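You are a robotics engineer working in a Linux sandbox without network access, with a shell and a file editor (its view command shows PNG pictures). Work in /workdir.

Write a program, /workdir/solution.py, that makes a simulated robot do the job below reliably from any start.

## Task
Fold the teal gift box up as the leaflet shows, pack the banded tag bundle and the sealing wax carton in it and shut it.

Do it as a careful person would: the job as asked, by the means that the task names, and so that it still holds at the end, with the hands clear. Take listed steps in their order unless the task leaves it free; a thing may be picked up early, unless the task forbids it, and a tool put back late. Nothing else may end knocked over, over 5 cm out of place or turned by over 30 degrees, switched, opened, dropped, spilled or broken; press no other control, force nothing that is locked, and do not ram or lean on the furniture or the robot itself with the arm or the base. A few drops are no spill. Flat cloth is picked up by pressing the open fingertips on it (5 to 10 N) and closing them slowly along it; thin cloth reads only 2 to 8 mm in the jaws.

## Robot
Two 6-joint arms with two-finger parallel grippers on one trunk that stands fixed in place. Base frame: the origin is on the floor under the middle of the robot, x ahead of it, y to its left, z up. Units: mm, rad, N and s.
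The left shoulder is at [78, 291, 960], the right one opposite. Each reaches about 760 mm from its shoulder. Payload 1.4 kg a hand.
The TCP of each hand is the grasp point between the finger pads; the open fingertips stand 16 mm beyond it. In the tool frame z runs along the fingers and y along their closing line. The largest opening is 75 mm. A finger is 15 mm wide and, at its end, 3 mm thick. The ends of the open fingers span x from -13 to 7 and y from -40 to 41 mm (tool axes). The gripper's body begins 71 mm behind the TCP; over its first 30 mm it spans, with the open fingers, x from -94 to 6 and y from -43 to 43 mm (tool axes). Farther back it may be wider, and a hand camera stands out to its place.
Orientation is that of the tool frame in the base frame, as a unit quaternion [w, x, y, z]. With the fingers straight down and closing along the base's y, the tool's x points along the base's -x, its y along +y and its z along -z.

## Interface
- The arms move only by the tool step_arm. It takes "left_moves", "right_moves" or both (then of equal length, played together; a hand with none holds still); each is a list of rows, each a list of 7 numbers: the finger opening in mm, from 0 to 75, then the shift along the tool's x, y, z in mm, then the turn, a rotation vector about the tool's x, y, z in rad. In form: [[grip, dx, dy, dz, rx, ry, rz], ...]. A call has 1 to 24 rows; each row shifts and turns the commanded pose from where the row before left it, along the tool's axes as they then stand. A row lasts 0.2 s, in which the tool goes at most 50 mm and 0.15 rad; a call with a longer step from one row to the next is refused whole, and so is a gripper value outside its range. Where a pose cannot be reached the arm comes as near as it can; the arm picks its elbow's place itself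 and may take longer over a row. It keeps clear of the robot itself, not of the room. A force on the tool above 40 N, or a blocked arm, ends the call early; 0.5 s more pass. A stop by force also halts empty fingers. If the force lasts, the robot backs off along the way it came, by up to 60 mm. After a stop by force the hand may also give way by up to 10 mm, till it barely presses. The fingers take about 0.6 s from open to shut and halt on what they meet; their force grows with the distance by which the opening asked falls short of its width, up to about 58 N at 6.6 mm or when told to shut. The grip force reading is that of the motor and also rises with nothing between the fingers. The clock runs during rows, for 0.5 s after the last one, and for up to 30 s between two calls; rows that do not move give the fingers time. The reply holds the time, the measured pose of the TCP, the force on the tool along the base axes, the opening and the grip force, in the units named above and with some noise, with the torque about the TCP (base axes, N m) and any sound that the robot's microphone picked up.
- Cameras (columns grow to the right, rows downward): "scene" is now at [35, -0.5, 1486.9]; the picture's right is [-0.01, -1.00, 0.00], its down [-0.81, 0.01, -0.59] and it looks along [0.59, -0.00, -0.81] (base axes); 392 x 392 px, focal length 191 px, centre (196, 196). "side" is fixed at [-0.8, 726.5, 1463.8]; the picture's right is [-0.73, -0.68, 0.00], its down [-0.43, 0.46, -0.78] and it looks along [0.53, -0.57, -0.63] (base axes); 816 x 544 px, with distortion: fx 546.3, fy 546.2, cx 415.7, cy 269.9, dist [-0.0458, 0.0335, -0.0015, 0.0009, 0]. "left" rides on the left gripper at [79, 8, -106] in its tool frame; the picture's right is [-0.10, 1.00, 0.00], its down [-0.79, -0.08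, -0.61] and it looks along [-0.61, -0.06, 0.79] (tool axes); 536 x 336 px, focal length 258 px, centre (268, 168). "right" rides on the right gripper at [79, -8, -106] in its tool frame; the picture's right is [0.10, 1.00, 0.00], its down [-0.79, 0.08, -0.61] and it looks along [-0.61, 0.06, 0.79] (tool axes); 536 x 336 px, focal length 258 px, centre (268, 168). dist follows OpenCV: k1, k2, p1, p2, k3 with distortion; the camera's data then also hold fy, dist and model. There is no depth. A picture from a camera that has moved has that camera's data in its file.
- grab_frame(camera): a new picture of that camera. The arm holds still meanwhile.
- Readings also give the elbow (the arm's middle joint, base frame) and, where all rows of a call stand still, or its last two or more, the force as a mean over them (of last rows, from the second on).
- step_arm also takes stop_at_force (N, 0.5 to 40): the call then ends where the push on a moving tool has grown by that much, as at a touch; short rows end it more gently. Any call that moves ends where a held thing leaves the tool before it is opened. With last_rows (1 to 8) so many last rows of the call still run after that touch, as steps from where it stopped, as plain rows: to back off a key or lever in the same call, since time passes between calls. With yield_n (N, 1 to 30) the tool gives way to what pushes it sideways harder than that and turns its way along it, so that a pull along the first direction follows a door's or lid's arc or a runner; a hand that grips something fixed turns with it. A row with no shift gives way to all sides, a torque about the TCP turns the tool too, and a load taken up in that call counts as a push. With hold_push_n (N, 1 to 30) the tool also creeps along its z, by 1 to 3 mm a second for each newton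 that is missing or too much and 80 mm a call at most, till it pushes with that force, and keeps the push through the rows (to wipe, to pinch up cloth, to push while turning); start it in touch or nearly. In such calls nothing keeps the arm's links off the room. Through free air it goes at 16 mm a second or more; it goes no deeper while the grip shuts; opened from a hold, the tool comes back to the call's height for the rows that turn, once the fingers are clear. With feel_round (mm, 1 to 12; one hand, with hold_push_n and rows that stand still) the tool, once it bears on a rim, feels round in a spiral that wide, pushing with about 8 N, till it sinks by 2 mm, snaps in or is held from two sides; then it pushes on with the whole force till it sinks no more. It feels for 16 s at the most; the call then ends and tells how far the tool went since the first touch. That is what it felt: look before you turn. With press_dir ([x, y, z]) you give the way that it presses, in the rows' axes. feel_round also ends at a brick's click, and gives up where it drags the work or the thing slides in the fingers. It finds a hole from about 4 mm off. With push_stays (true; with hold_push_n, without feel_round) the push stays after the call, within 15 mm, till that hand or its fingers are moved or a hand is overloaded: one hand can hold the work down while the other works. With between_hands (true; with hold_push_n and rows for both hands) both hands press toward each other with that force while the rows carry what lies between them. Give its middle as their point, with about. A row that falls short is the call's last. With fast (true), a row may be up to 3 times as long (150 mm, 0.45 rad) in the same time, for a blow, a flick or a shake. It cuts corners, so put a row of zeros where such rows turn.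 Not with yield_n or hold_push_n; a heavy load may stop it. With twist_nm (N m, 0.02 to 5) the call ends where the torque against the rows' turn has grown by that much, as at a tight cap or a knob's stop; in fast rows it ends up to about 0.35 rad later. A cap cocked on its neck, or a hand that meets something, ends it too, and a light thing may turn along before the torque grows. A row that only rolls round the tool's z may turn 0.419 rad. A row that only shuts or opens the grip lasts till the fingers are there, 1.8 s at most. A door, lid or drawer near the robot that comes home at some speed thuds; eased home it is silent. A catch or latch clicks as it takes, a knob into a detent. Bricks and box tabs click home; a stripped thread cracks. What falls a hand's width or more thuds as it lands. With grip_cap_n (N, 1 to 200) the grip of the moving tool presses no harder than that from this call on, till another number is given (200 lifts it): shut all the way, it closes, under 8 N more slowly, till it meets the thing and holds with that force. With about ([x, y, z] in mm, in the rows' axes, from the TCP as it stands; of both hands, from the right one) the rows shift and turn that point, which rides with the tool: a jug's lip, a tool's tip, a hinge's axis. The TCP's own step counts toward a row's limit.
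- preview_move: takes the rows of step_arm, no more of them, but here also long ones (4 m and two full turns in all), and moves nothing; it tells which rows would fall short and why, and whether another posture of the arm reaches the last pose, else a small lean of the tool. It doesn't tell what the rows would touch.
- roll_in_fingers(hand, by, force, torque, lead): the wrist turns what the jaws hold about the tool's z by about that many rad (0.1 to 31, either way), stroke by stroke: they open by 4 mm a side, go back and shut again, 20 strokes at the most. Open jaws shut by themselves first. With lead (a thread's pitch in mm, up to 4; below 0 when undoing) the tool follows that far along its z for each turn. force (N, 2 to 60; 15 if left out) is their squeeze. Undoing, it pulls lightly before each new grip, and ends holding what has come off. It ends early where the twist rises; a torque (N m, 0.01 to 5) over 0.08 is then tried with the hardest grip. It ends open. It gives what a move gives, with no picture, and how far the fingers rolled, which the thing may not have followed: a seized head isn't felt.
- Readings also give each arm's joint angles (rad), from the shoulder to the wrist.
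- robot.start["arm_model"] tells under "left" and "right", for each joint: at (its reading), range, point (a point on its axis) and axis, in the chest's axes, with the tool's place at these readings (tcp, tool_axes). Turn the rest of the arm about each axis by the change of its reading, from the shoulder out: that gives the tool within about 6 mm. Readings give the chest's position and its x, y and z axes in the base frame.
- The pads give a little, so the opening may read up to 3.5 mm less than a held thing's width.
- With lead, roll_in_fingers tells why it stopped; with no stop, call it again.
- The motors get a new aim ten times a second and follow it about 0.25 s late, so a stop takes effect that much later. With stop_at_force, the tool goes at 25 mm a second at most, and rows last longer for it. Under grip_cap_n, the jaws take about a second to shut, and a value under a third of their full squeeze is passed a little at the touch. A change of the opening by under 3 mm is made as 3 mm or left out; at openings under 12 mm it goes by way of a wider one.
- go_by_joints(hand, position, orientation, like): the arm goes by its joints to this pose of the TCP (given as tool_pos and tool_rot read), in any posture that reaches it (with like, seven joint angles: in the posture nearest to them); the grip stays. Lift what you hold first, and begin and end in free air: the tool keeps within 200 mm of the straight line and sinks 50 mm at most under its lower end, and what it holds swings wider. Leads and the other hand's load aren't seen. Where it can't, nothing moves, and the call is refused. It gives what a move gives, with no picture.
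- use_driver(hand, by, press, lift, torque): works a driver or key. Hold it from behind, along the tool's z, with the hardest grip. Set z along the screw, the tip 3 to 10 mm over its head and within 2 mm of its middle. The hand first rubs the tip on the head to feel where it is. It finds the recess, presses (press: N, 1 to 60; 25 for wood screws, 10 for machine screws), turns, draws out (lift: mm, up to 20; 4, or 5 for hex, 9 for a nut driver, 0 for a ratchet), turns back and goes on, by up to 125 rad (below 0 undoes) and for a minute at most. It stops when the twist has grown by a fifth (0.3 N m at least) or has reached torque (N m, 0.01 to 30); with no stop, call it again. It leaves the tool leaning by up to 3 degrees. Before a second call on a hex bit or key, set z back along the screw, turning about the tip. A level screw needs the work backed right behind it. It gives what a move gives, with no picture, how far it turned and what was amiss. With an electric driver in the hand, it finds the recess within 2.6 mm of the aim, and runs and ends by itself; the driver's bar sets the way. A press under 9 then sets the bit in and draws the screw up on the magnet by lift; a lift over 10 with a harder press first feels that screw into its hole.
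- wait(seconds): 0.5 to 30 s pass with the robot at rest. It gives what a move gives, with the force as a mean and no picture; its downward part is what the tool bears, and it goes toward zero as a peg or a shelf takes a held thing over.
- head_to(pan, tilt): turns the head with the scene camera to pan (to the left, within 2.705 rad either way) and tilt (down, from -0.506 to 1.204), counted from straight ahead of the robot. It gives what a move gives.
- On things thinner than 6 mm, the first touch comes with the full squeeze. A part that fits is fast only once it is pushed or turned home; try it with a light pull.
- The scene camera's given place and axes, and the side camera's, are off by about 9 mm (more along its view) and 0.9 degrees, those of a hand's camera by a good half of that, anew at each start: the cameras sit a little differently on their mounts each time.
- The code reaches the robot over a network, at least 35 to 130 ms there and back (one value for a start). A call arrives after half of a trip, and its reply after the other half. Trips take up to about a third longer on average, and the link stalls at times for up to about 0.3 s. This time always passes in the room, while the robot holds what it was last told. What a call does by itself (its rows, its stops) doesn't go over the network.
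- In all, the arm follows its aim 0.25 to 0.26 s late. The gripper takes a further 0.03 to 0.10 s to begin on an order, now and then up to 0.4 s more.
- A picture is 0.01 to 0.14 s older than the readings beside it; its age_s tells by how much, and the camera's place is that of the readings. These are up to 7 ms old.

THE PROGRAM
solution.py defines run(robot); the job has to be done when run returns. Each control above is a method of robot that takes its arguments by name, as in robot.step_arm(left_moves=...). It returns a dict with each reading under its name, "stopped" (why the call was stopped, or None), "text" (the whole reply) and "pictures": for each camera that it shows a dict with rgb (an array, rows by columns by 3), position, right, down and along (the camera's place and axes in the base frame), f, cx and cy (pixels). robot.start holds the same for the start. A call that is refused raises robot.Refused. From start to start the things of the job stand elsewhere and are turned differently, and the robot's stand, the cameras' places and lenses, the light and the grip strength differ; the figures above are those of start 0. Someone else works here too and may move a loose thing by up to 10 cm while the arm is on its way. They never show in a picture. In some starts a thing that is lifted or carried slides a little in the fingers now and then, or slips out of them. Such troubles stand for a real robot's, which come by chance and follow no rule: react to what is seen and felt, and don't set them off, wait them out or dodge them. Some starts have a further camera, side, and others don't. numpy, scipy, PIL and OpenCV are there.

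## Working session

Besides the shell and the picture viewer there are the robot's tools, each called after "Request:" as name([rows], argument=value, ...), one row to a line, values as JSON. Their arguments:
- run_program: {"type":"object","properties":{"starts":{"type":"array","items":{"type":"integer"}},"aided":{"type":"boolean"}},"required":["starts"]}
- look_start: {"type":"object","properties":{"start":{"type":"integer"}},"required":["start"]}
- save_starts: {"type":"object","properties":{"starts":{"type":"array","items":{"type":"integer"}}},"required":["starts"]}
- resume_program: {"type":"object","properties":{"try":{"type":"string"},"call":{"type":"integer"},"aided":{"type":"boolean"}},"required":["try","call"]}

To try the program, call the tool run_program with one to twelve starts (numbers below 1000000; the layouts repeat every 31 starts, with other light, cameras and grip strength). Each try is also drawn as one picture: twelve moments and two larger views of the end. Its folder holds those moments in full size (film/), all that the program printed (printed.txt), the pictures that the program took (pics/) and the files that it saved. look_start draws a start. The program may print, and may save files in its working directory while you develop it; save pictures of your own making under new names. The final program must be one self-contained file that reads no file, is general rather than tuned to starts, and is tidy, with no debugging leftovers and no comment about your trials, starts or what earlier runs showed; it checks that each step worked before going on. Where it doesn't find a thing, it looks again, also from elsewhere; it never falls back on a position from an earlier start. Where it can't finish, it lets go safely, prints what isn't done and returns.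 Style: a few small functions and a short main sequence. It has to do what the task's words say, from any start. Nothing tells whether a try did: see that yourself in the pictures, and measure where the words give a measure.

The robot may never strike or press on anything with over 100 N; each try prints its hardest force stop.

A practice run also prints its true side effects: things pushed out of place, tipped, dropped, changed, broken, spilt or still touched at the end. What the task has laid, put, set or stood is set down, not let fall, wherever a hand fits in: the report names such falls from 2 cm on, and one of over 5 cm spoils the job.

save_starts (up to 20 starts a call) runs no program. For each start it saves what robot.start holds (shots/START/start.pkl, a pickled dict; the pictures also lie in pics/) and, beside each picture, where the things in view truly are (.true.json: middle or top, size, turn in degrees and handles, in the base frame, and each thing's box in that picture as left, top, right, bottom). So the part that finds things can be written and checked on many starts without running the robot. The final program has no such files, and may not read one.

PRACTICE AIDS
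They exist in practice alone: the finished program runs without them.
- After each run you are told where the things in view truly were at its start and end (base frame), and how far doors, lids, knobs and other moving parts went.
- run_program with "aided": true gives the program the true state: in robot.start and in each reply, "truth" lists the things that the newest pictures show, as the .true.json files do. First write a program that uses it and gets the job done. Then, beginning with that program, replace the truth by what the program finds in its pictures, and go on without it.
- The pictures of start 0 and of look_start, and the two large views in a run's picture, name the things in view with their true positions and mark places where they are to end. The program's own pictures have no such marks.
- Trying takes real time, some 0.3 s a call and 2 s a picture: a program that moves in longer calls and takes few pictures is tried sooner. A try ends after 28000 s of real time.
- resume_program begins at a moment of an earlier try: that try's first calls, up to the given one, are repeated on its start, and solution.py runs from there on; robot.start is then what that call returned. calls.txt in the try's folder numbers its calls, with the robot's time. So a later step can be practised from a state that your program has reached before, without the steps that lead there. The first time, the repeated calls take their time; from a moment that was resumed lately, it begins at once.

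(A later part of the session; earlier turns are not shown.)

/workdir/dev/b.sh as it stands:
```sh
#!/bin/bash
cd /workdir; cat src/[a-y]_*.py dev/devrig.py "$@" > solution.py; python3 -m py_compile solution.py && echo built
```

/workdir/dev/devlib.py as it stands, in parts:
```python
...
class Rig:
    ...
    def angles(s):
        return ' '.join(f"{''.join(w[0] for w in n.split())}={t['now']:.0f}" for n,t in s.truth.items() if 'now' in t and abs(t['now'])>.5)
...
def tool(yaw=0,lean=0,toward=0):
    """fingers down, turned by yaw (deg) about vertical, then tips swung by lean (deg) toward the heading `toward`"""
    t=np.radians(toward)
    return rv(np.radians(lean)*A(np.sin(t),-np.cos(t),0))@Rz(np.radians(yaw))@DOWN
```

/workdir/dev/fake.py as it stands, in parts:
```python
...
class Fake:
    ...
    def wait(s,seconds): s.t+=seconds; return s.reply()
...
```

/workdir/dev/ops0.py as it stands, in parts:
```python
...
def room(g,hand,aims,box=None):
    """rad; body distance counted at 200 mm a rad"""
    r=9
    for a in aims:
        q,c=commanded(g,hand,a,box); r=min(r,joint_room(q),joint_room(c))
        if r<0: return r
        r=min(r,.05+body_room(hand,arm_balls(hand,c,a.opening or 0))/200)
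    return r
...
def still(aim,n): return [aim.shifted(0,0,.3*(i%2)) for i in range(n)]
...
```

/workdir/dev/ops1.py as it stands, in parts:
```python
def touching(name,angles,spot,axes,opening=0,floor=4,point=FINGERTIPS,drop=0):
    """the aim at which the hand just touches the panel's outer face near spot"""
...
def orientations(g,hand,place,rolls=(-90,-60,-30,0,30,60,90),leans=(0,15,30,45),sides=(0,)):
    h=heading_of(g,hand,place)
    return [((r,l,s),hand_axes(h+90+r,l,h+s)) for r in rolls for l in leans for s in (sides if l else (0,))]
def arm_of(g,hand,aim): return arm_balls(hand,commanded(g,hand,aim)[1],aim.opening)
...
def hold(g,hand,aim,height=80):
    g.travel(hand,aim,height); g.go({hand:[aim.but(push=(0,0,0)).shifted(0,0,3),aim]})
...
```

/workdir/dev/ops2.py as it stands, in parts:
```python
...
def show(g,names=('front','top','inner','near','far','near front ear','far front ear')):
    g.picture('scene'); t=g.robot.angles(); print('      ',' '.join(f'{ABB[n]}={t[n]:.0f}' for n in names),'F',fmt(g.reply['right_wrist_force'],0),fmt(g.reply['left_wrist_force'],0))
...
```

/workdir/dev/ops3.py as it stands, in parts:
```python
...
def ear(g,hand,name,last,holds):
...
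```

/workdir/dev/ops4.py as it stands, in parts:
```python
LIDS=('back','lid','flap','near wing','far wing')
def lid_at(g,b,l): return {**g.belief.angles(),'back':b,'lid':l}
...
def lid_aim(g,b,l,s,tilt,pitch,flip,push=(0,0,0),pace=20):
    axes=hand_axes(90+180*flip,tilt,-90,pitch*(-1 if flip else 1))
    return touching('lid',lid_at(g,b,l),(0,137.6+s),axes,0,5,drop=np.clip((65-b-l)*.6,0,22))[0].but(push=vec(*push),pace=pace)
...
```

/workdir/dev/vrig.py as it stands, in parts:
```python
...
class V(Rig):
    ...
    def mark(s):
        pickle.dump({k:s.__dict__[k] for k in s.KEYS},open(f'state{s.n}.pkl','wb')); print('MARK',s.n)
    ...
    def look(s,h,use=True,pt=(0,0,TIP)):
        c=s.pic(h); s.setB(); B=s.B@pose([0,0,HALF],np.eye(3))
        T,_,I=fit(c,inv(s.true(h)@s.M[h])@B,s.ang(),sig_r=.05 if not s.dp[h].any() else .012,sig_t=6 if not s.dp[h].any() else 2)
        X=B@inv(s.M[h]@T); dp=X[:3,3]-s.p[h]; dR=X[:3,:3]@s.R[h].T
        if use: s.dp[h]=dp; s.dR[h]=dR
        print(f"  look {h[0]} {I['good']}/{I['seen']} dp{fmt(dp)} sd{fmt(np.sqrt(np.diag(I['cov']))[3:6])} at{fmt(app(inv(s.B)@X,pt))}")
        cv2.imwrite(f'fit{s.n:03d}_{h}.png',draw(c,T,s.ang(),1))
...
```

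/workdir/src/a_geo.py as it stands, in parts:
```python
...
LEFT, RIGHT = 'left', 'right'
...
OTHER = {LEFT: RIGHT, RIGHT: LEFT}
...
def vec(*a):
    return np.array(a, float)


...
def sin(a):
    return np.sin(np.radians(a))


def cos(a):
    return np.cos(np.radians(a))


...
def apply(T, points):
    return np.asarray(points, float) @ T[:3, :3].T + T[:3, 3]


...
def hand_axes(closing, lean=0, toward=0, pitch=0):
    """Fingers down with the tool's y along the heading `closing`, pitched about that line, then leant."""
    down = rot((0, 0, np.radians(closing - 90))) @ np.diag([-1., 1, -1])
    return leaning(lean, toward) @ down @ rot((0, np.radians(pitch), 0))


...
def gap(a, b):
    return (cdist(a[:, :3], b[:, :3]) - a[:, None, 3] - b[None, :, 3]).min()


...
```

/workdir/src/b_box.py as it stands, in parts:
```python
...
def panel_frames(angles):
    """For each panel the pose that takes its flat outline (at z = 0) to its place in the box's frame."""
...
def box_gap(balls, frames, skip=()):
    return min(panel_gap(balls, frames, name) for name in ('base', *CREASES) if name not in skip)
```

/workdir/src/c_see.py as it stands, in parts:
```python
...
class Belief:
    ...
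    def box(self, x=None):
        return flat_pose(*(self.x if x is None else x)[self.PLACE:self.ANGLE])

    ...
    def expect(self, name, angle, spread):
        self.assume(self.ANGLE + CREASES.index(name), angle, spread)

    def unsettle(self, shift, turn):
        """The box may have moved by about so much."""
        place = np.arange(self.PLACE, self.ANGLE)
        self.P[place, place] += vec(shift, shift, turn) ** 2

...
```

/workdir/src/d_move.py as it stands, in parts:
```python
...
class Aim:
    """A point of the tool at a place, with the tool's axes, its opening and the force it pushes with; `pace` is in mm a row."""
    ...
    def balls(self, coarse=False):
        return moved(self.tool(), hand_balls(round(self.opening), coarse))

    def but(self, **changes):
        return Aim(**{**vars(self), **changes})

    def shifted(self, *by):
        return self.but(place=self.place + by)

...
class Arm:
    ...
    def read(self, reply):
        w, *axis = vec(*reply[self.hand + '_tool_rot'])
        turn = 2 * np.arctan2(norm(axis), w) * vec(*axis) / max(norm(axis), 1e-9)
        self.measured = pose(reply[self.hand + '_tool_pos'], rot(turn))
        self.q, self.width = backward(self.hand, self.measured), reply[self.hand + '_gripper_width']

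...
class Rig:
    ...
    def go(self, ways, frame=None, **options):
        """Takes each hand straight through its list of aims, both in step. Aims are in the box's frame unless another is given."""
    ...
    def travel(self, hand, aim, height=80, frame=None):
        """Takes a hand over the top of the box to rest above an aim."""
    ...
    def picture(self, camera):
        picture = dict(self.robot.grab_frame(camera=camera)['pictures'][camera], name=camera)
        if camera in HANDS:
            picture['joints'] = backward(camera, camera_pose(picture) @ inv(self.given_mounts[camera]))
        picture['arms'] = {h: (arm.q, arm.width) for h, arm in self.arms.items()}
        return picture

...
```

View /workdir/runs/043_start12/film.png

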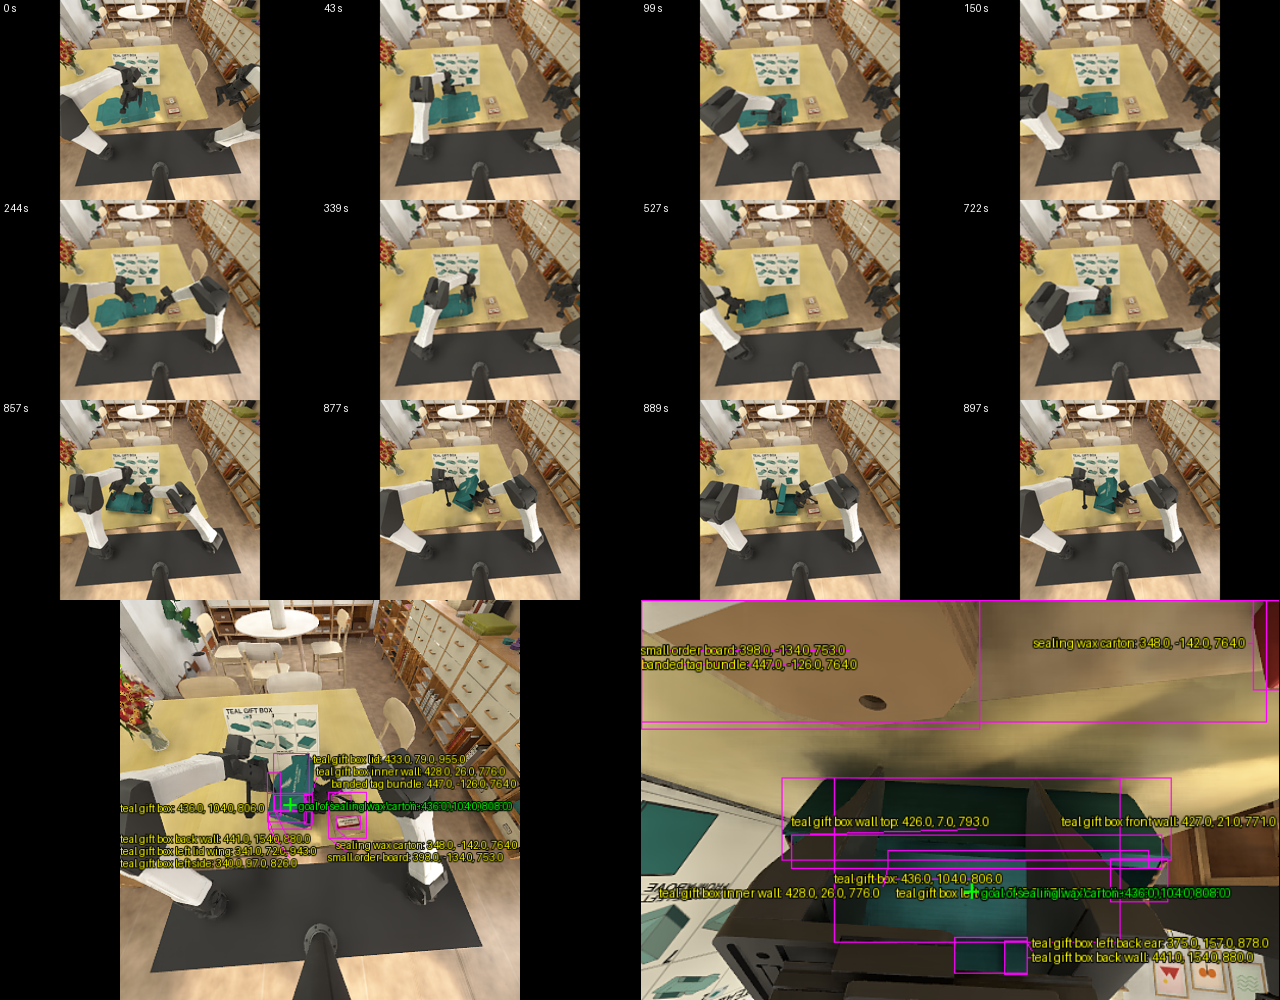

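```bash
cd /workdir
cat > dev/x1.py <<'EOF'
STATE='/workdir/runs/040_start12/state458.pkl'
def backstop(g,hand=RIGHT):
    c=[]
    for flip,lean,side in product((0,1),(45,52),(0,15,-15,30,-30)):
        a=Aim((0,-97,28),hand_axes(180*flip,lean,90+side),70); r=room(g,hand,[a,a.shifted(0,-15,50)])
        c.append((min(r,.15)-abs(side)*.003,flip,lean,side,a))
    best=max(c,key=lambda x:x[0]); print('backstop',best[:4]); a=best[4]
    g.travel(hand,a.shifted(0,-15,0)); g.go({hand:[a.shifted(0,-15,30)]}); g.belief.unsettle(2,1); g.look(hand)
    g.go({hand:[a.shifted(0,-15,0),a.but(pace=10)]},tag='stop')
def flap_aims(g,pitch,flip):
    s=-1 if flip else 1; flap=g.belief.angles()['flap']; b0=g.belief.angles()['back']
    def at(psi,w,r=12,pace=30):
        F=panel_frames(lid_at(g,0,psi))['flap']
        return Aim(apply(F,(0,300.6+r+7.5*abs(sin(pitch)),0)),hand_axes(90+180*flip,min(psi+flap-90,55),90,pitch*s),w,pace=pace)
    return dict(above=at(0,40,60),down=at(0,40,pace=20),shut=at(0,0),up=[at(p,0) for p in(15,30,45,65)]+still(at(65,0),12)+[at(50,0),at(36,0)],off=[at(36,40)]*2+[at(36,40,70)])
def crease_lid(g,hand=LEFT):
    b=g.belief; other=OTHER[hand]; c=[]
    for pitch,flip in product((0,10,-10,20,-20,30,-30),(0,1)):
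        A=flap_aims(g,pitch,flip); r=room(g,hand,[A['above'],A['down'],A['up'][3],A['off'][-1]]); c.append((min(r,.15)-abs(pitch)*.003,pitch,flip,round(r,2)))
    print('flap',max(c)); plan=max(c)[1:3]; A=flap_aims(g,*plan)
    g.travel(hand,A['above']); g.go({hand:[A['above']]}); g.look(hand)
    busy=np.vstack([arm_of(g,hand,a) for a in (A['up'][3],A['off'][-1])]); best=(-1e9,); frames=[panel_frames(lid_at(g,0,65))]
    for place in((0,112),(0,122),(-30,118),(30,118)):
        for key,axes in orientations(g,other,place,rolls=(-90,-60,-30,0,30,60,90),leans=(30,40,50),sides=(-20,0,20,40)):
            a=Aim((*place,4),axes,0,push=(0,0,-9)); r=room(g,other,[a,a.shifted(0,0,70).but(push=(0,0,0))])
            if r<.05: continue
            cl=min(box_gap(a.balls(True),F,('base','back')) for F in frames); G=gap(arm_of(g,other,a),busy)
            s=min(r,.15)*30+min(cl,12)-key[1]*.08+min(G-60,0)*.5
            if s>best[0]: best=(s,a,f'hold {place} {key} r{r:.2f} c{cl:.0f} G{G:.0f}')
    print(best[2]); hold(g,other,best[1]); A=flap_aims(g,*plan)
    g.go({hand:[A['down']]}); g.go({hand:[A['shut']]},grip_cap_n=25,tag='pinch'); g.go({hand:A['up'][:-2]},tag='up'); show(g,LIDS)
    g.go({hand:A['up'][-2:]}); g.go({hand:A['off']},grip_cap_n=200); b.expect('back',0,2); b.expect('lid',30,5); g.look('scene'); show(g,LIDS); g.mark()
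def main(g):
    hand=LEFT; other=RIGHT
    g.belief.expect('back',9,1); g.belief.expect('lid',-2,1); b=g.belief; c=[]
    crease_lid(g)
    backstop(g); l0=b.angles()['lid']
    def aims(pitch,flip):
        at=lambda *a,**k: lid_aim(g,*a,pitch,flip,**k)
        first=[at(0,l0,140,45),at(20,l0,135,45),at(45,l0,125,45),at(70,l0,120,40),at(90,l0+5,115,33,push=(0,-.8,-.5))]
        return dict(above=first[0].shifted(0,25,0),first=first,
          enter=[at(90,46,115,30,push=(0,-1,-1.2),pace=10),at(90,60,115,28,push=(0,-1,-2),pace=10)],
          down=[at(90,72,115,26,push=(0,-.5,-2.5),pace=10),at(90,82,115,25,push=(0,0,-4),pace=8),at(90,90,115,25,push=(0,0,-6),pace=6),at(90,90,115,25,push=(0,0,-14),pace=6)])
    for pitch,flip in product((0,15,-15,30,-30),(0,1)):
        A=aims(pitch,flip); r=room(g,hand,[A['above'],A['first'][0],A['first'][3],A['first'][-1],A['enter'][0],A['down'][-1]]); c.append((min(r,.15)-abs(pitch)*.003,pitch,flip,round(r,2)))
    print('shut',max(c)); A=aims(*max(c)[1:3])
    g.travel(hand,A['above'],130); g.go({hand:[A['above']]},tag='above'); g.picture(hand)
    g.go({hand:A['first']},tag='first'); show(g,LIDS); g.mark()
    for a in A['enter']+A['down']: g.go({hand:[a]},tag='in'); show(g,LIDS); g.picture(other); g.mark()
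    g.go({hand:still(a,10)}); g.picture(other); g.picture('side') if 'side' in g.robot.start['pictures'] else 0; g.mark()
    g.go({hand:[a.but(push=(0,0,0)),a.but(push=(0,0,0),pace=30).shifted(0,40,100)]},tag='off'); show(g,LIDS); g.robot.wait(seconds=3); show(g,LIDS); g.picture(other); g.mark()
EOF
dev/b.sh dev/ops0.py dev/ops1.py dev/ops2.py dev/ops3.py dev/ops4.py dev/x1.py; python3 dev/fake.py 12 2>&1 | grep -v "back=\|MARK"
```

```text
built
flap (0.15, 0, 0, np.float64(0.17))
hold (0, 112) (-90, 40, 0) r0.15 c11 G72
466 13s up l e[-0 -3 -1] g0 
backstop (0.15, 1, 45, 0)
   GAP 12
474 22s stop r e[-1 -1 -5] g70 
shut (np.float64(0.07501164222173921), -15, 0, np.float64(0.12))
476 26s above l e[0 -1 1] g0 
478 30s first l e[-2 -4 4] g0 
480 31s in l e[-5 -4 -6] g0 
483 32s in l e[-7 -2 -8] g0 
486 33s in l e[-8 1 -11] g0 
489 34s in l e[-12 6 -16] g0 
492 35s in l e[-18 10 -23] g0 
495 36s in l e[-42 26 -47] g0 
501 41s off l e[2 0 10] g0 
real 1
```

```bash
cd /workdir; python3 - <<'EOF'
s=open('dev/x1.py').read()
s=s.replace("    backstop(g); l0=b.angles()['lid']","    l0=b.angles()['lid']")
s=s.replace("g.travel(hand,A['above'],130); g.go({hand:[A['above']]},tag='above'); g.picture(hand)","g.travel(hand,A['above'].shifted(0,25,0),170); g.go({hand:[A['above'].shifted(0,25,30),A['above']]},tag='above'); g.picture(hand); backstop(g)")
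open('dev/x1.py','w').write(s)
EOF
dev/b.sh dev/ops0.py dev/ops1.py dev/ops2.py dev/ops3.py dev/ops4.py dev/x1.py; python3 dev/fake.py 12 2>&1 | grep -v "back=\|MARK"
```

```text
built
flap (0.15, 0, 0, np.float64(0.17))
hold (0, 112) (-90, 40, 0) r0.15 c11 G72
466 13s up l e[-0 -3 -1] g0 
shut (np.float64(0.07501164222173921), -15, 0, np.float64(0.12))
   UNREACHABLE left -0.18 [-0.56 1.33 0.42 1.72 0.84 -0.67]
472 20s above l e[3 -2 6] g0 
backstop (0.15, 1, 45, 0)
477 26s stop r e[-1 -1 -5] g70 
478 30s first l e[-2 -4 4] g0 
480 32s in l e[-5 -4 -6] g0 
483 33s in l e[-7 -2 -8] g0 
486 34s in l e[-8 1 -11] g0 
489 35s in l e[-12 6 -16] g0 
492 36s in l e[-18 10 -23] g0 
495 37s in l e[-42 26 -47] g0 
501 41s off l e[2 0 10] g0 
real 1
```

```bash
cd /workdir; python3 - <<'EOF'
s=open('dev/x1.py').read()
s=s.replace("r=room(g,hand,[A['above'],A['first'][0],A['first'][3]","r=room(g,hand,[A['above'].shifted(0,15,45),A['first'][0],A['first'][3]").replace("product((0,15,-15,30,-30),(0,1)):\n        A=aims","product((0,15,-15,30,-30,-45,45),(0,1)):\n        A=aims")
s=s.replace("g.travel(hand,A['above'].shifted(0,25,0),170); g.go({hand:[A['above'].shifted(0,25,30),A['above']]}","g.travel(hand,A['above'].shifted(0,15,0),150); g.go({hand:[A['above'].shifted(0,15,30),A['above']]}")
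open('dev/x1.py','w').write(s)
EOF
dev/b.sh dev/ops0.py dev/ops1.py dev/ops2.py dev/ops3.py dev/ops4.py dev/x1.py; python3 dev/fake.py 12 2>&1 | grep -v "back=\|MARK"
```

```text
built
flap (0.15, 0, 0, np.float64(0.17))
hold (0, 112) (-90, 40, 0) r0.15 c11 G72
466 13s up l e[-0 -3 -1] g0 
shut (0.06, -30, 0, np.float64(0.32))
472 20s above l e[0 -4 -1] g0 
backstop (0.15, 1, 45, 0)
477 26s stop r e[-1 -1 -5] g70 
478 30s first l e[-3 -4 3] g0 
480 31s in l e[-7 -4 -7] g0 
483 33s in l e[-10 -2 -10] g0 
486 34s in l e[-12 1 -13] g0 
489 35s in l e[-19 7 -20] g0 
492 36s in l e[-29 12 -28] g0 
495 37s in l e[-64 27 -54] g0 
501 41s off l e[2 0 10] g0 
real 1
```

Request:
resume_program(try="040_start12", call=458, aided=true)

```text
start 12: the program ran to its end; ended at 912 s after 49 calls; force stops 0; side effects: gift box lid is still touched; gift box front is still touched; picture: runs/044_start12/film.png
truly, at the start (base frame, mm): teal gift box middle [427.0, 179.0, 751.0], turned 8.0 degrees; banded tag bundle middle [447.0, -126.0, 764.0], turned 102.0 degrees; teal gift box inside top [426.0, 181.0, 753.0], turned 8.0 degrees; sealing wax carton middle [348.0, -142.0, 764.0], turned 95.0 degrees; teal gift box left side middle [308.0, 161.0, 751.0], turned to 0.0 degrees (shut 90.0, open 0.0); teal gift box left front ear middle [325.0, 50.0, 751.0], turned to -0.0 degrees (shut 90.0, open 0.0); teal gift box left back ear middle [292.0, 272.0, 751.0], turned to 0.0 degrees (shut 90.0, open 0.0); teal gift box front wall middle [443.0, 68.0, 751.0], turned to -0.0 degrees (shut 90.0, open 0.0); teal gift box back wall middle [410.0, 290.0, 751.0], turned to 0.0 degrees (shut 90.0, open 0.0); teal gift box wall top middle [447.0, 39.0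, 751.0], turned to -0.0 degrees (shut 90.0, open 0.0); teal gift box inner wall middle [452.0, 11.0, 751.0], turned to 0.0 degrees (shut 90.0, open 0.0); teal gift box left lid wing middle [286.0, 383.0, 751.0], turned to 0.0 degrees (shut 90.0, open 0.0); teal gift box right side middle [545.0, 196.0, 751.0], turned to 0.0 degrees (shut 90.0, open 0.0); teal gift box lid middle [395.0, 396.0, 751.0], turned to 0.0 degrees (shut 90.0, open 0.0); teal gift box right front ear middle [561.0, 85.0, 751.0], turned to -0.0 degrees (shut 90.0, open 0.0); teal gift box right back ear middle [529.0, 307.0, 751.0], turned to 0.0 degrees (shut 90.0, open 0.0)
truly, at the end (base frame, mm): teal gift box middle [445.0, 98.0, 762.0], turned -10.0 degrees; banded tag bundle middle [447.0, -126.0, 764.0], turned 102.0 degrees; teal gift box inside top [445.0, 100.0, 764.0], turned -10.0 degrees; sealing wax carton middle [348.0, -142.0, 764.0], turned 95.0 degrees; teal gift box front wall middle [430.0, 10.0, 777.0], turned to 90.5 degrees (shut 90.0, open 0.0); teal gift box wall top middle [430.0, 11.0, 803.0], turned to 87.5 degrees (shut 90.0, open 0.0); teal gift box lid middle [457.0, 168.0, 883.0], turned to 69.4 degrees (shut 90.0, open 0.0); teal gift box lid flap middle [447.0, 109.0, 936.0], turned to 100.6 degrees (shut 90.0, open 0.0); teal gift box left lid wing middle [363.0, 166.0, 875.0], turned to 83.1 degrees (shut 90.0, open 0.0); teal gift box right lid wing middle [540.0, 135.0, 875.0], turned to 96.0 degrees (shut 90.0, open 0.0); small order board middle [398.0, -134.0, 753.0], turned 99.0 degrees; teal gift box left side middle [351.0, 111.0, 788.0], turned to 89.0 degrees (shut 90.0, open 0.0); teal gift box back wall middle [462.0, 198.0, 794.0], turned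 to 46.7 degrees (shut 90.0, open 0.0); teal gift box left back ear middle [394.0, 188.0, 799.0], turned to 89.3 degrees (shut 90.0, open 0.0); teal gift box right side middle [537.0, 79.0, 788.0], turned to 89.2 degrees (shut 90.0, open 0.0); teal gift box right back ear middle [523.0, 166.0, 799.0], turned to 87.7 degrees (shut 90.0, open 0.0)
truly, parts that move: teal gift box left side turns from 90 (shut) to 0 (open) degrees: 0 at the start, 0 to 89.5 on the way, 89 at the end; teal gift box left front ear turns from 90 (shut) to 0 (open) degrees: -0 at the start, -0 to -0 on the way, -0 at the end; teal gift box left back ear turns from 90 (shut) to 0 (open) degrees: 0 at the start, 0 to 89.4 on the way, 89.3 at the end; teal gift box front wall turns from 90 (shut) to 0 (open) degrees: -0 at the start, -0 to 90.5 on the way, 90.5 at the end; teal gift box back wall turns from 90 (shut) to 0 (open) degrees: 0 at the start, 0 to 46.7 on the way, 46.7 at the end; teal gift box wall top turns from 90 (shut) to 0 (open) degrees: -0 at the start, -0 to 87.6 on the way, 87.5 at the end; teal gift box inner wall turns from 90 (shut) to 0 (open) degrees: 0 at the start, 0 to 91.6 on the way, 91.6 at the end; teal gift box left lid wing turns from 90 (shut) to 0 (open) degrees: 0 at the start, 0 to 86.1 on the way, 83.1 at the end
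flap (0.15, 0, 0, np.float64(0.17))
hold (0, 112) (-90, 50, 20) r0.21 c11 G117
466 869s pinch l e[-1 0 -0] g2 back=2 lid=-0 flap=101
467 874s up l e[-1 5 5] g2 back=5 lid=59 flap=84
       back=5 lid=59 flap=84 nw=86 fw=96 F [1 -1 9] [-1 3 1]
       back=2 lid=25 flap=101 nw=86 fw=96 F [-0 -2 8] [-2 2 -2]
MARK 472 
shut (0.06, -30, 0, np.float64(0.31))
474 883s above l e[1 1 1] g0 back=2 lid=25 flap=101
backstop (0.15, 1, 45, 0)
480 890s stop r e[-2 -2 0] g70 back=5
481 894s first l e[8 15 6] g0 back=40 lid=74 box[444 115 -9]
       back=40 lid=74 flap=101 nw=85 fw=96 F [-2 -4 1] [4 9 5]
MARK 482 
483 896s in l e[30 38 18] g0 box[448 110 -10]
       back=41 lid=74 flap=101 nw=85 fw=96 F [-2 -6 1] [-3 11 10]
MARK 485 
486 897s in l e[40 53 15] g0 back=42 box[453 87 -11]
       back=42 lid=73 flap=101 nw=85 fw=96 F [-2 -7 3] [2 13 10]
MARK 488 
489 898s in l e[47 65 27] g0 nw=84 lid=72
       back=43 lid=72 flap=101 nw=84 fw=96 F [-2 -8 4] [-1 15 14]
MARK 491 
492 900s in l e[56 75 32] g0 
       back=44 lid=72 flap=101 nw=84 fw=96 F [-2 -8 4] [-2 16 15]
MARK 494 
495 901s in l e[61 73 43] g0 back=44 box[457 83 -13]
       back=44 lid=72 flap=101 nw=84 fw=96 F [-2 -8 5] [-2 16 24]
MARK 497 
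498 903s in l e[57 73 37] g0 
       back=44 lid=71 flap=101 nw=84 fw=96 F [-1 -8 4] [-2 18 28]
MARK 500 
MARK 502 
503 908s off l e[15 17 5] g0 lid=70 box[445 97 -10]
       back=46 lid=70 flap=101 nw=83 fw=96 F [-1 -4 2] [4 1 0]
       back=47 lid=70 flap=101 nw=83 fw=96 F [-1 -4 2] [4 1 0]
MARK 507 
real 294
```

```bash
cd /workdir/runs/044_start12; ls pics | grep png | tr '\n' ' '; cat ../../dev/sheet.py; cd /workdir; python3 dev/sheet.py s1 3 0.8 $(ls runs/044_start12/pics/*right.png | sed -n '2p;3p;8p') runs/044_start12/pics/*side.png $(ls runs/044_start12/pics/*scene.png | sed -n '4p;5p')
```

```text
511_scene.png 514_left.png 521_scene.png 524_scene.png 525_scene.png 528_left.png 532_right.png 535_scene.png 537_scene.png 538_right.png 540_scene.png 541_right.png 543_scene.png 544_right.png 546_scene.png 547_right.png 549_scene.png 550_right.png 552_scene.png 553_right.png 555_right.png 557_scene.png 559_scene.png 560_right.png #!/usr/bin/env python3
"""sheet.py out cols scale files..."""
import sys,cv2,numpy as np,os
out,cols,sc=sys.argv[1],int(sys.argv[2]),float(sys.argv[3])
ims=[]
for f in sys.argv[4:]:
    im=cv2.imread(f); k=sc*536/im.shape[1]
    im=cv2.resize(im,None,fx=k,fy=k,interpolation=cv2.INTER_CUBIC if k>1 else cv2.INTER_AREA)
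    cv2.putText(im,os.path.basename(f)[:-4],(3,14),0,.5,(0,0,255),1); ims.append(im)
H=max(i.shape[0] for i in ims);W=max(i.shape[1] for i in ims)
ims=[np.pad(i,((0,H-i.shape[0]),(0,W-i.shape[1]),(0,0))) for i in ims]
while len(ims)%cols: ims.append(ims[0]*0)
cv2.imwrite('/workdir/v/'+out+'.png',np.vstack([np.hstack(ims[i:i+cols]) for i in range(0,len(ims),cols)]))[ WARN:0@0.038] global loadsave.cpp:275 findDecoder imread_('runs/044_start12/pics/*side.png'): can't open/read file: check file path/integrity
Traceback (most recent call last):
  File "/workdir/dev/sheet.py", line 7, in <module>
    im=cv2.imread(f); k=sc*536/im.shape[1]
                               ^^^^^^^^
AttributeError: 'NoneType' object has no attribute 'shape'
```

View /workdir/v/s1.png

```text
The path /workdir/v/s1.png does not exist. Please provide a valid path.
```

```bash
cd /workdir; P=runs/044_start12/pics; python3 dev/sheet.py s1 3 0.9 $P/538_right.png $P/541_right.png $P/560_right.png $P/535_scene.png $P/540_scene.png $P/559_scene.png
```

```text
(no output)
```

View /workdir/v/s1.png

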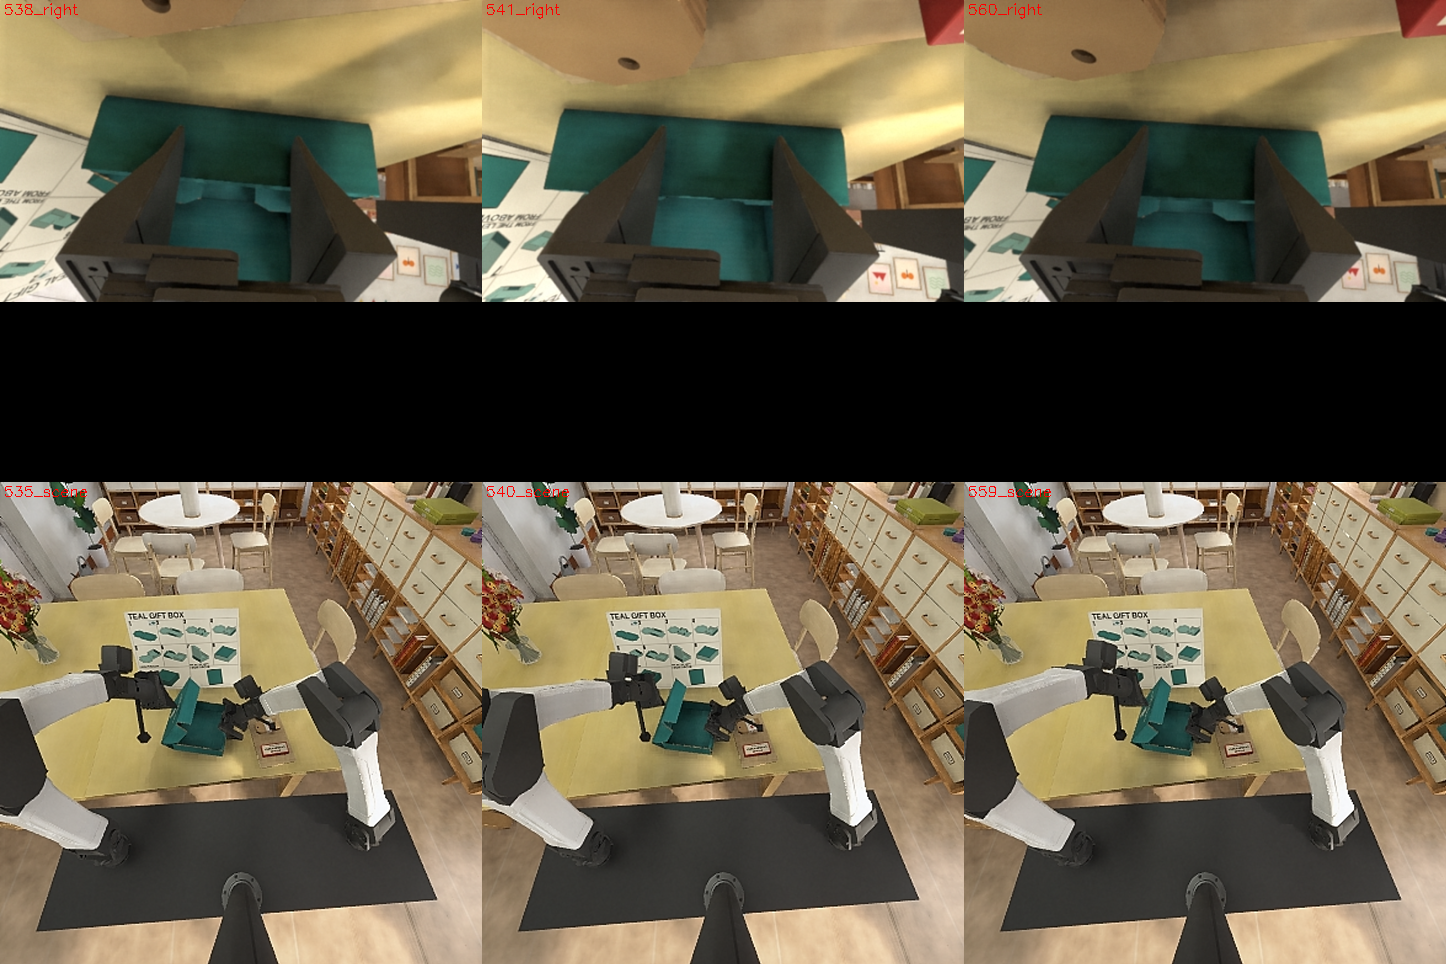

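```bash
cd /workdir
python3 - <<'EOF'
s=open('dev/x1.py').read()
s=s[:s.index('def main')].replace("040_start12/state458","044_start12/state472").replace("a=Aim((0,-97,28)","a=Aim((0,-97,32)")
s=s.replace("""a.but(pace=10)]},tag='stop')""","""a.but(pace=10)]},tag='stop'); return a""")
s+='''
def main(g):
    hand=LEFT; other=RIGHT; b=g.belief; c=[]
    l0=25; b.expect('lid',25,1); b.expect('back',2,1)
    def aims(pitch,flip):
        def at(bk,l,s,tilt,f=0,pace=15):
            a=touching('lid',lid_at(g,bk,l),(0,137.6+s),hand_axes(90+180*flip,tilt,-90,pitch*(-1 if flip else 1)),0,5,drop=np.clip((65-bk-l)*.6,0,22))[0]
            return a.but(push=f*vec(0,-sin(bk+l),cos(bk+l)),pace=pace)
        first=[at(0,l0,140,48,0,25),at(12,35,130,48,0,25),at(28,40,110,48,1,25),at(42,30,50,48,2,25),at(55,30,16,48,3)]
        return dict(above=first[0].shifted(0,25,0),first=first,up=[at(72,32,14,48,4),at(90,32,14,48,5)]+still(at(90,32,14,48,5),6),
          enter=[at(90,45,26,42,5,8),at(90,60,30,35,6,6)],
          down=[at(90,75,32,28,7,6),at(90,88,34,22,8,6),at(90,90,90,22,6,12),at(90,90,125,22,14,8)])
    for pitch,flip in product((0,15,-15,30,-30,-45,45),(0,1)):
        A=aims(pitch,flip); r=room(g,hand,[A['above'].shifted(0,15,45),A['first'][0],A['first'][2],A['first'][-1],A['enter'][0],A['down'][-1]]); c.append((min(r,.15)-abs(pitch)*.003,pitch,flip,round(r,2)))
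    print('shut',max(c)); A=aims(*max(c)[1:3])
    g.travel(hand,A['above'].shifted(0,15,0),150); g.go({hand:[A['above'].shifted(0,15,30),A['above']]},tag='above'); g.picture(hand); stop=backstop(g)
    def both(aims,tag): g.go({hand:aims,other:[stop.but(push=-a.push*(0,.7,0)) for a in aims]},tag=tag); show(g,LIDS); g.picture(other); g.mark()
    both(A['first'],'first'); both(A['up'],'up')
    for a in A['enter']+A['down']: both([a],'in')
    g.go({hand:still(a,10)}); g.picture(other); g.mark()
    g.go({hand:[a.but(push=(0,0,0)),a.but(push=(0,0,0),pace=30).shifted(0,40,100)]},tag='off'); show(g,LIDS); g.robot.wait(seconds=3); show(g,LIDS); g.picture(other); g.picture(hand); g.mark()
'''
open('dev/x1.py','w').write(s)
EOF
dev/b.sh dev/ops0.py dev/ops1.py dev/ops2.py dev/ops3.py dev/ops4.py dev/x1.py; python3 dev/fake.py 12 2>&1 | grep -v "back=\|MARK"
```

```text
built
shut (0.06, -30, 0, np.float64(0.3))
backstop (0.15, 1, 45, 0)
479 10s stop r e[-1 1 -5] g70 
480 13s first l e[-8 -15 2] g0 r e[0 12 3] g70 
483 16s up l e[-14 -15 -2] g0 r e[0 17 6] g70 
486 17s in l e[-18 -13 -7] g0 r e[0 14 4] g70 
489 19s in l e[-24 -9 -13] g0 r e[-0 12 3] g70 
492 21s in l e[-30 -2 -20] g0 r e[-0 8 -1] g70 
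495 22s in l e[-35 7 -24] g0 r e[-1 2 -5] g70 
498 24s in l e[-23 9 -23] g0 r e[-1 1 -5] g70 
501 25s in l e[-58 27 -50] g0 r e[-1 1 -5] g70 
506 30s off l e[2 -0 9] g0 
real 1
```

Request:
resume_program(try="044_start12", call=472, aided=true)

```text
start 12: the program ran to its end; ended at 916 s after 40 calls; force stops 0; side effects: gift box front is still touched; gift box lid is still touched; picture: runs/045_start12/film.png
truly, at the start (base frame, mm): teal gift box middle [427.0, 179.0, 751.0], turned 8.0 degrees; banded tag bundle middle [447.0, -126.0, 764.0], turned 102.0 degrees; teal gift box inside top [426.0, 181.0, 753.0], turned 8.0 degrees; sealing wax carton middle [348.0, -142.0, 764.0], turned 95.0 degrees; teal gift box left side middle [308.0, 161.0, 751.0], turned to 0.0 degrees (shut 90.0, open 0.0); teal gift box left front ear middle [325.0, 50.0, 751.0], turned to -0.0 degrees (shut 90.0, open 0.0); teal gift box left back ear middle [292.0, 272.0, 751.0], turned to 0.0 degrees (shut 90.0, open 0.0); teal gift box front wall middle [443.0, 68.0, 751.0], turned to -0.0 degrees (shut 90.0, open 0.0); teal gift box back wall middle [410.0, 290.0, 751.0], turned to 0.0 degrees (shut 90.0, open 0.0); teal gift box wall top middle [447.0, 39.0, 751.0], turned to -0.0 degrees (shut 90.0, open 0.0); teal gift box inner wall middle [452.0, 11.0, 751.0], turned to 0.0 degrees (shut 90.0, open 0.0); teal gift box left lid wing middle [286.0, 383.0, 751.0], turned to 0.0 degrees (shut 90.0, open 0.0); teal gift box right side middle [545.0, 196.0, 751.0], turned to 0.0 degrees (shut 90.0, open 0.0); teal gift box lid middle [395.0, 396.0, 751.0], turned to 0.0 degrees (shut 90.0, open 0.0); teal gift box right front ear middle [561.0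, 85.0, 751.0], turned to -0.0 degrees (shut 90.0, open 0.0); teal gift box right back ear middle [529.0, 307.0, 751.0], turned to 0.0 degrees (shut 90.0, open 0.0)
truly, at the end (base frame, mm): teal gift box middle [440.0, 114.0, 752.0], turned -8.0 degrees; banded tag bundle middle [447.0, -126.0, 764.0], turned 102.0 degrees; teal gift box inside top [441.0, 116.0, 753.0], turned -8.0 degrees; sealing wax carton middle [348.0, -142.0, 764.0], turned 95.0 degrees; teal gift box front wall middle [428.0, 28.0, 777.0], turned to 89.5 degrees (shut 90.0, open 0.0); teal gift box wall top middle [428.0, 32.0, 803.0], turned to 86.5 degrees (shut 90.0, open 0.0); teal gift box lid flap middle [437.0, 92.0, 905.0], turned to 100.2 degrees (shut 90.0, open 0.0); teal gift box lid middle [447.0, 159.0, 861.0], turned to 56.8 degrees (shut 90.0, open 0.0); teal gift box left lid wing middle [354.0, 155.0, 851.0], turned to 86.2 degrees (shut 90.0, open 0.0); teal gift box right lid wing middle [531.0, 130.0, 851.0], turned to 96.0 degrees (shut 90.0, open 0.0); teal gift box right side middle [534.0, 101.0, 777.0], turned to 89.5 degrees (shut 90.0, open 0.0); teal gift box left side middle [347.0, 128.0, 777.0], turned to 89.5 degrees (shut 90.0, open 0.0); small order board middle [398.0, -134.0, 753.0], turned 99.0 degrees; teal gift box back wall middle [454.0, 207.0, 776.0], turned to 75.2 degrees (shut 90.0, open 0.0); teal gift box left back ear middle [387.0, 207.0, 777.0], turned to 88.6 degrees (shut 90.0, open 0.0); teal gift box right back ear middle [517.0, 188.0, 777.0], turned to 88.6 degrees (shut 90.0, open 0.0)
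truly, parts that move: teal gift box left side turns from 90 (shut) to 0 (open) degrees: 0 at the start, 0 to 89.6 on the way, 89.5 at the end; teal gift box left front ear turns from 90 (shut) to 0 (open) degrees: -0 at the start, -0 to -0 on the way, -0 at the end; teal gift box left back ear turns from 90 (shut) to 0 (open) degrees: 0 at the start, 0 to 90.9 on the way, 88.6 at the end; teal gift box front wall turns from 90 (shut) to 0 (open) degrees: -0 at the start, -0 to 90.5 on the way, 89.5 at the end; teal gift box back wall turns from 90 (shut) to 0 (open) degrees: 0 at the start, 0 to 90.6 on the way, 75.2 at the end; teal gift box wall top turns from 90 (shut) to 0 (open) degrees: -0 at the start, -0 to 87.6 on the way, 86.5 at the end; teal gift box inner wall turns from 90 (shut) to 0 (open) degrees: 0 at the start, 0 to 91.6 on the way, 91.6 at the end; teal gift box left lid wing turns from 90 (shut) to 0 (open) degrees: 0 at the start, 0 to 88 on the way, 86.2 at the end
shut (0.06, -30, 0, np.float64(0.3))
474 882s above l e[-1 0 2] g0 back=2 lid=25 flap=101
backstop (0.15, 1, 45, 0)
480 890s stop r e[-1 -2 1] g70 back=5
481 893s first l e[-2 -3 2] g0 r e[-0 0 0] g70 back=40 lid=56 box[437 120 -7]
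       back=40 lid=56 flap=101 nw=86 fw=96 F [1 -2 1] [1 5 2]
MARK 483 
484 896s up l e[-6 -8 -2] g0 r e[-1 -0 0] g70 back=88 lid=43 fbe=89
       back=88 lid=43 flap=101 nw=86 fw=96 F [-2 -5 2] [3 3 -0]
MARK 486 
487 898s in l e[-9 -0 -9] g0 r e[-0 0 0] g70 back=90 box[434 121 -7]
       back=90 lid=43 flap=101 nw=86 fw=96 F [1 -3 2] [4 4 -0]
MARK 489 
490 900s in l e[-9 4 -9] g0 r e[-1 -1 -0] g70 lid=55
       back=90 lid=56 flap=101 nw=88 fw=96 F [-1 -3 1] [6 6 2]
MARK 492 
493 902s in l e[-8 6 -7] g0 r e[-1 -2 -2] g70 nw=88 lid=74
       back=90 lid=74 flap=100 nw=88 fw=96 F [-4 -4 2] [2 4 6]
MARK 495 
496 903s in l e[-9 10 -5] g0 r e[-1 -3 -2] g70 lid=91
       back=90 lid=91 flap=100 nw=88 fw=96 F [-0 -2 1] [-2 4 9]
MARK 498 
499 905s in l e[0 24 -6] g0 r e[0 -8 -6] g70 box[440 112 -8]
       back=90 lid=92 flap=101 nw=88 fw=96 F [-1 -2 2] [-3 7 8]
MARK 501 
502 907s in l e[-0 55 -8] g0 r e[0 -9 -6] g70 
       back=91 lid=92 flap=101 nw=88 fw=96 F [0 -2 2] [-5 11 22]
MARK 504 
MARK 506 
507 912s off l e[-0 -1 -3] g0 back=75 lid=57
       back=75 lid=57 flap=100 nw=86 fw=96 F [-0 -2 1] [3 -1 -2]
       back=75 lid=57 flap=100 nw=86 fw=96 F [-0 -2 1] [3 -1 -2]
MARK 512 
real 190
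```

```bash
cd /workdir
python3 - <<'EOF'
s=open('dev/x1.py').read()
s=s[:s.index('def main')]
s+='''
def unfold(g,hand=LEFT):
    b=g.belief; c=[]
    def aims(pitch,flip):
        s=-1 if flip else 1
        def at(l,f,w,r=14,pace=25):
            F=panel_frames({**lid_at(g,0,l),'flap':f})['flap']
            return Aim(apply(F,(0,300.6+r+7.5*abs(sin(pitch)),0)),hand_axes(90+180*flip,l+f-90,90,pitch*s),w,pace=pace)
        return dict(above=at(27,101,40,55),down=at(27,101,40),shut=at(27,101,0),un=[at(22,70,0),at(20,34,0)]+still(at(20,34,0),14)+[at(25,62,0)],off=[at(25,62,40)]*2+[at(25,62,40,70)])
    for pitch,flip in product((0,10,-10,20,-20,30,-30),(0,1)):
        A=aims(pitch,flip); r=room(g,hand,[A['above'],A['down'],A['un'][1],A['off'][-1]]); c.append((min(r,.15)-abs(pitch)*.003,pitch,flip,round(r,2)))
    print(max(c)); A=aims(*max(c)[1:3])
    g.go({hand:[A['above'],A['down']]}); g.go({hand:[A['shut']]},grip_cap_n=45,tag='pinch'); g.go({hand:A['un'][:-1]},tag='un'); show(g,LIDS)
    g.go({hand:A['un'][-1:]}); g.go({hand:A['off']},grip_cap_n=200); g.look('scene'); show(g,LIDS); g.mark()
def servo(g,hand,aim,axis,others={},gain=.2,tries=3):
    for _ in range(tries):
        short=(aim.place-apply(inv(g.belief.box())@g.tool(hand),aim.point))@axis
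        if abs(short)<2: break
        aim=aim.but(push=aim.push+vec(*axis)*np.clip(gain*short,-3,3)); g.go({hand:[aim],**others},tag='servo')
    return aim
def main(g):
    hand=LEFT; other=RIGHT; b=g.belief; c=[]
    b.expect('lid',25,1); b.expect('back',2,1); unfold(g); l0=b.angles()['lid']
    def aims(pitch,flip):
        def at(bk,l,s,tilt,f=0,pace=15):
            a=touching('lid',lid_at(g,bk,l),(0,137.6+s),hand_axes(90+180*flip,tilt,-90,pitch*(-1 if flip else 1)),0,5,drop=np.clip((65-bk-l)*.6,0,22))[0]
            return a.but(push=f*vec(0,-sin(bk+l),cos(bk+l)),pace=pace)
        first=[at(0,l0,140,48,0,25),at(12,35,130,48,0,25),at(28,40,110,48,1,25),at(42,30,50,48,2,25),at(55,30,16,48,3)]
        return dict(above=first[0].shifted(0,25,0),first=first,up=[at(72,32,14,48,4),at(90,32,14,48,5)]+still(at(90,32,14,48,5),6),
          enter=[at(90,45,28,42,4,8),at(90,56,34,35,4.5,6)],low=lambda l,f: at(88,l,34,28,0,6).but(push=vec(*f)))
    for pitch,flip in product((0,15,-15,30,-30,-45,45),(0,1)):
        A=aims(pitch,flip); r=room(g,hand,[A['above'].shifted(0,15,45),A['first'][0],A['first'][2],A['first'][-1],A['enter'][0],A['low'](90,(0,0,-10))]); c.append((min(r,.15)-abs(pitch)*.003,pitch,flip,round(r,2)))
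    print('shut',max(c)); A=aims(*max(c)[1:3])
    g.travel(hand,A['above'].shifted(0,15,0),170); g.go({hand:[A['above'].shifted(0,15,30),A['above']]},tag='above'); g.picture(hand); stop=backstop(g)
    def both(aims,tag): g.go({hand:aims,other:[stop.but(push=-a.push*(0,.7,0)) for a in aims]},tag=tag); show(g,LIDS); g.picture(other); g.mark()
    both(A['first']+A['up'],'up'); both(A['enter'],'enter')
    low=A['low']; g.go({hand:[low(58,(0,-1,-4.5)),low(64,(0,-.5,-5.5))],other:[stop,stop.shifted(0,-30,10)]},tag='low'); show(g,LIDS); g.mark()
    c=[]
    def tuck(flip,pitch,side):
        ang=b.angles(); f0=ang['flap']; psi=ang['back']+ang['lid']
        def at(th,f,r=26):
            a,out,back=touching('flap',{**ang,'lid':180-th-ang['back'],'flap':f},(0,300.6+r),hand_axes(90+180*flip,52,90+side,pitch),0)
            d=vec(0,86.6,52.4)-a.place; return a.but(push=d/norm(d)*5.8*max(f-f0,0)/r,pace=8),back
        a,back=at(180-psi,f0)
        return dict(near=a.but(place=a.place+back*18,pace=30),push=[a,at(22,max(82,f0+5))[0],at(20,96)[0],at(19,106)[0]],down=[at(12,101)[0]])
    for flip,pitch,side in product((0,1),(0,15,-15),(0,-15,15)):
        T=tuck(flip,pitch,side); r=room(g,other,[T['near'],T['push'][-1],T['down'][-1]]); c.append((min(r,.15)-abs(pitch)*.003-abs(side)*.002,flip,pitch,side,round(r,2)))
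    print('tuck',max(c)); plan=max(c)[1:4]; T=tuck(*plan)
    g.travel(other,T['near'].shifted(0,-25,0),110); g.go({other:[T['near']]},tag='near'); b.unsettle(3,2); g.look(other); show(g,LIDS); g.mark(); T=tuck(*plan)
    L=[low(l,(0,-.7*a.push[1],-5.5-.45*a.push[1])) for l,a in zip((64,68,71,72),T['push'])]
    g.go({hand:L,other:T['push']},tag='push'); show(g,LIDS); a=servo(g,other,T['push'][-1],(0,1,0)); show(g,LIDS); g.picture(other); g.mark()
    more=a.push-T['push'][-1].push; d=T['down'][-1]; d=d.but(push=d.push+more+(0,0,-1))
    g.go({hand:[low(80,L[-1].push)],other:[d]},tag='down'); show(g,LIDS); g.picture(other); g.mark()
    g.go({hand:[low(82,(0,-1,-9))]*2,other:[d.but(push=(0,0,0)).shifted(0,-10,2),d.but(push=(0,0,0),pace=25).shifted(0,-25,40)]},tag='let'); show(g,LIDS); g.picture(other); g.mark()
    top=Aim((0,-50,57),d.axes,0,push=(0,0,-8),pace=8)
    g.go({hand:[low(84,(0,-1,-9)),low(90,(0,-1,-9))],other:[top.shifted(0,0,45).but(push=(0,0,0),pace=25),top]},tag='home'); g.go({other:still(top,8)}); show(g,LIDS); g.picture(other); g.mark()
    g.go({hand:[low(90,(0,0,0)),low(90,(0,0,0)).but(pace=30).shifted(0,50,90)],other:[top.but(push=(0,0,0)),top.but(push=(0,0,0),pace=30).shifted(0,-70,60)]},tag='off'); show(g,LIDS); g.robot.wait(seconds=4); show(g,LIDS); g.picture(other); g.picture(hand); g.mark()
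'''
open('dev/x1.py','w').write(s)
EOF
dev/b.sh dev/ops0.py dev/ops1.py dev/ops2.py dev/ops3.py dev/ops4.py dev/x1.py; sed -i "s/^run(f)/if os.environ.get('PRE'): exec(os.environ['PRE'])\nrun(f)/" dev/fake.py; PRE="
_u=unfold
def unfold(g):
    _u(g); g.belief.expect('flap',62,1)
_s=show
def show(g,n):
    if g.robot.n>490: g.belief.expect('back',88,1); g.belief.expect('lid',66,1)
" python3 dev/fake.py 12 2>&1 | grep -v "back=\|MARK"
```

```text
built
(0.09, -20, 0, np.float64(0.33))
476 9s un l e[-0 1 0] g0 
shut (0.06, -30, 0, np.float64(0.34))
480 16s above l e[-1 -5 -3] g0 
backstop (0.15, 1, 45, 0)
485 22s stop r e[-1 1 -5] g70 
486 27s up l e[-16 -16 -3] g0 r e[0 17 6] g70 
488 29s enter l e[-20 -8 -10] g0 r e[-0 10 1] g70 
490 31s low l e[-26 2 -25] g0 r e[-1 -2 -0] g70 
tuck (np.float64(-0.15073038144272627), 1, 0, 0, np.float64(-0.15))
   UNREACHABLE right -0.15 [1.05 1.74 0.20 -0.24 1.29 -1.84]
   GAP -27
   UNREACHABLE right -0.15 [1.06 1.51 0.20 0.60 1.31 -1.84]
   GAP -33
493 36s near r e[-56 -131 -7] g0 
   UNREACHABLE right -0.14 [0.61 0.49 2.02 -0.05 0.99 -2.20]
   GAP 43
495 46s push l e[-51 -21 -32] g0 r e[-13 37 24] g0 
   UNREACHABLE right -0.12 [0.63 0.60 2.02 -0.15 1.00 -2.18]
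496 46s servo r e[-9 25 10] g0 
   UNREACHABLE right -0.12 [0.63 0.60 2.02 -0.15 1.00 -2.18]
497 47s servo r e[-6 12 -3] g0 
   UNREACHABLE right -0.12 [0.63 0.60 2.02 -0.15 1.00 -2.18]
498 48s servo r e[-4 1 -13] g0 
   UNREACHABLE right -0.12 [0.62 0.65 2.04 -0.22 0.99 -2.18]
500 49s down l e[-51 -20 -32] g0 r e[-6 -8 -20] g0 
   UNREACHABLE right -0.17 [0.57 0.48 2.08 -0.08 0.96 -2.23]
502 50s let l e[-41 4 -36] g0 r e[-0 -2 -2] g0 
   UNREACHABLE right -0.13 [0.62 0.53 2.02 -0.08 0.99 -2.18]
504 52s home l e[-41 4 -36] g0 r e[-33 -43 -72] g0 
   UNREACHABLE right -0.08 [0.67 0.70 1.96 -0.22 1.02 -2.14]
   UNREACHABLE right -0.22 [0.52 0.40 2.12 0.00 0.93 -2.28]
507 56s off l e[1 0 7] g0 r e[-1 -2 -2] g0 
real 1
```

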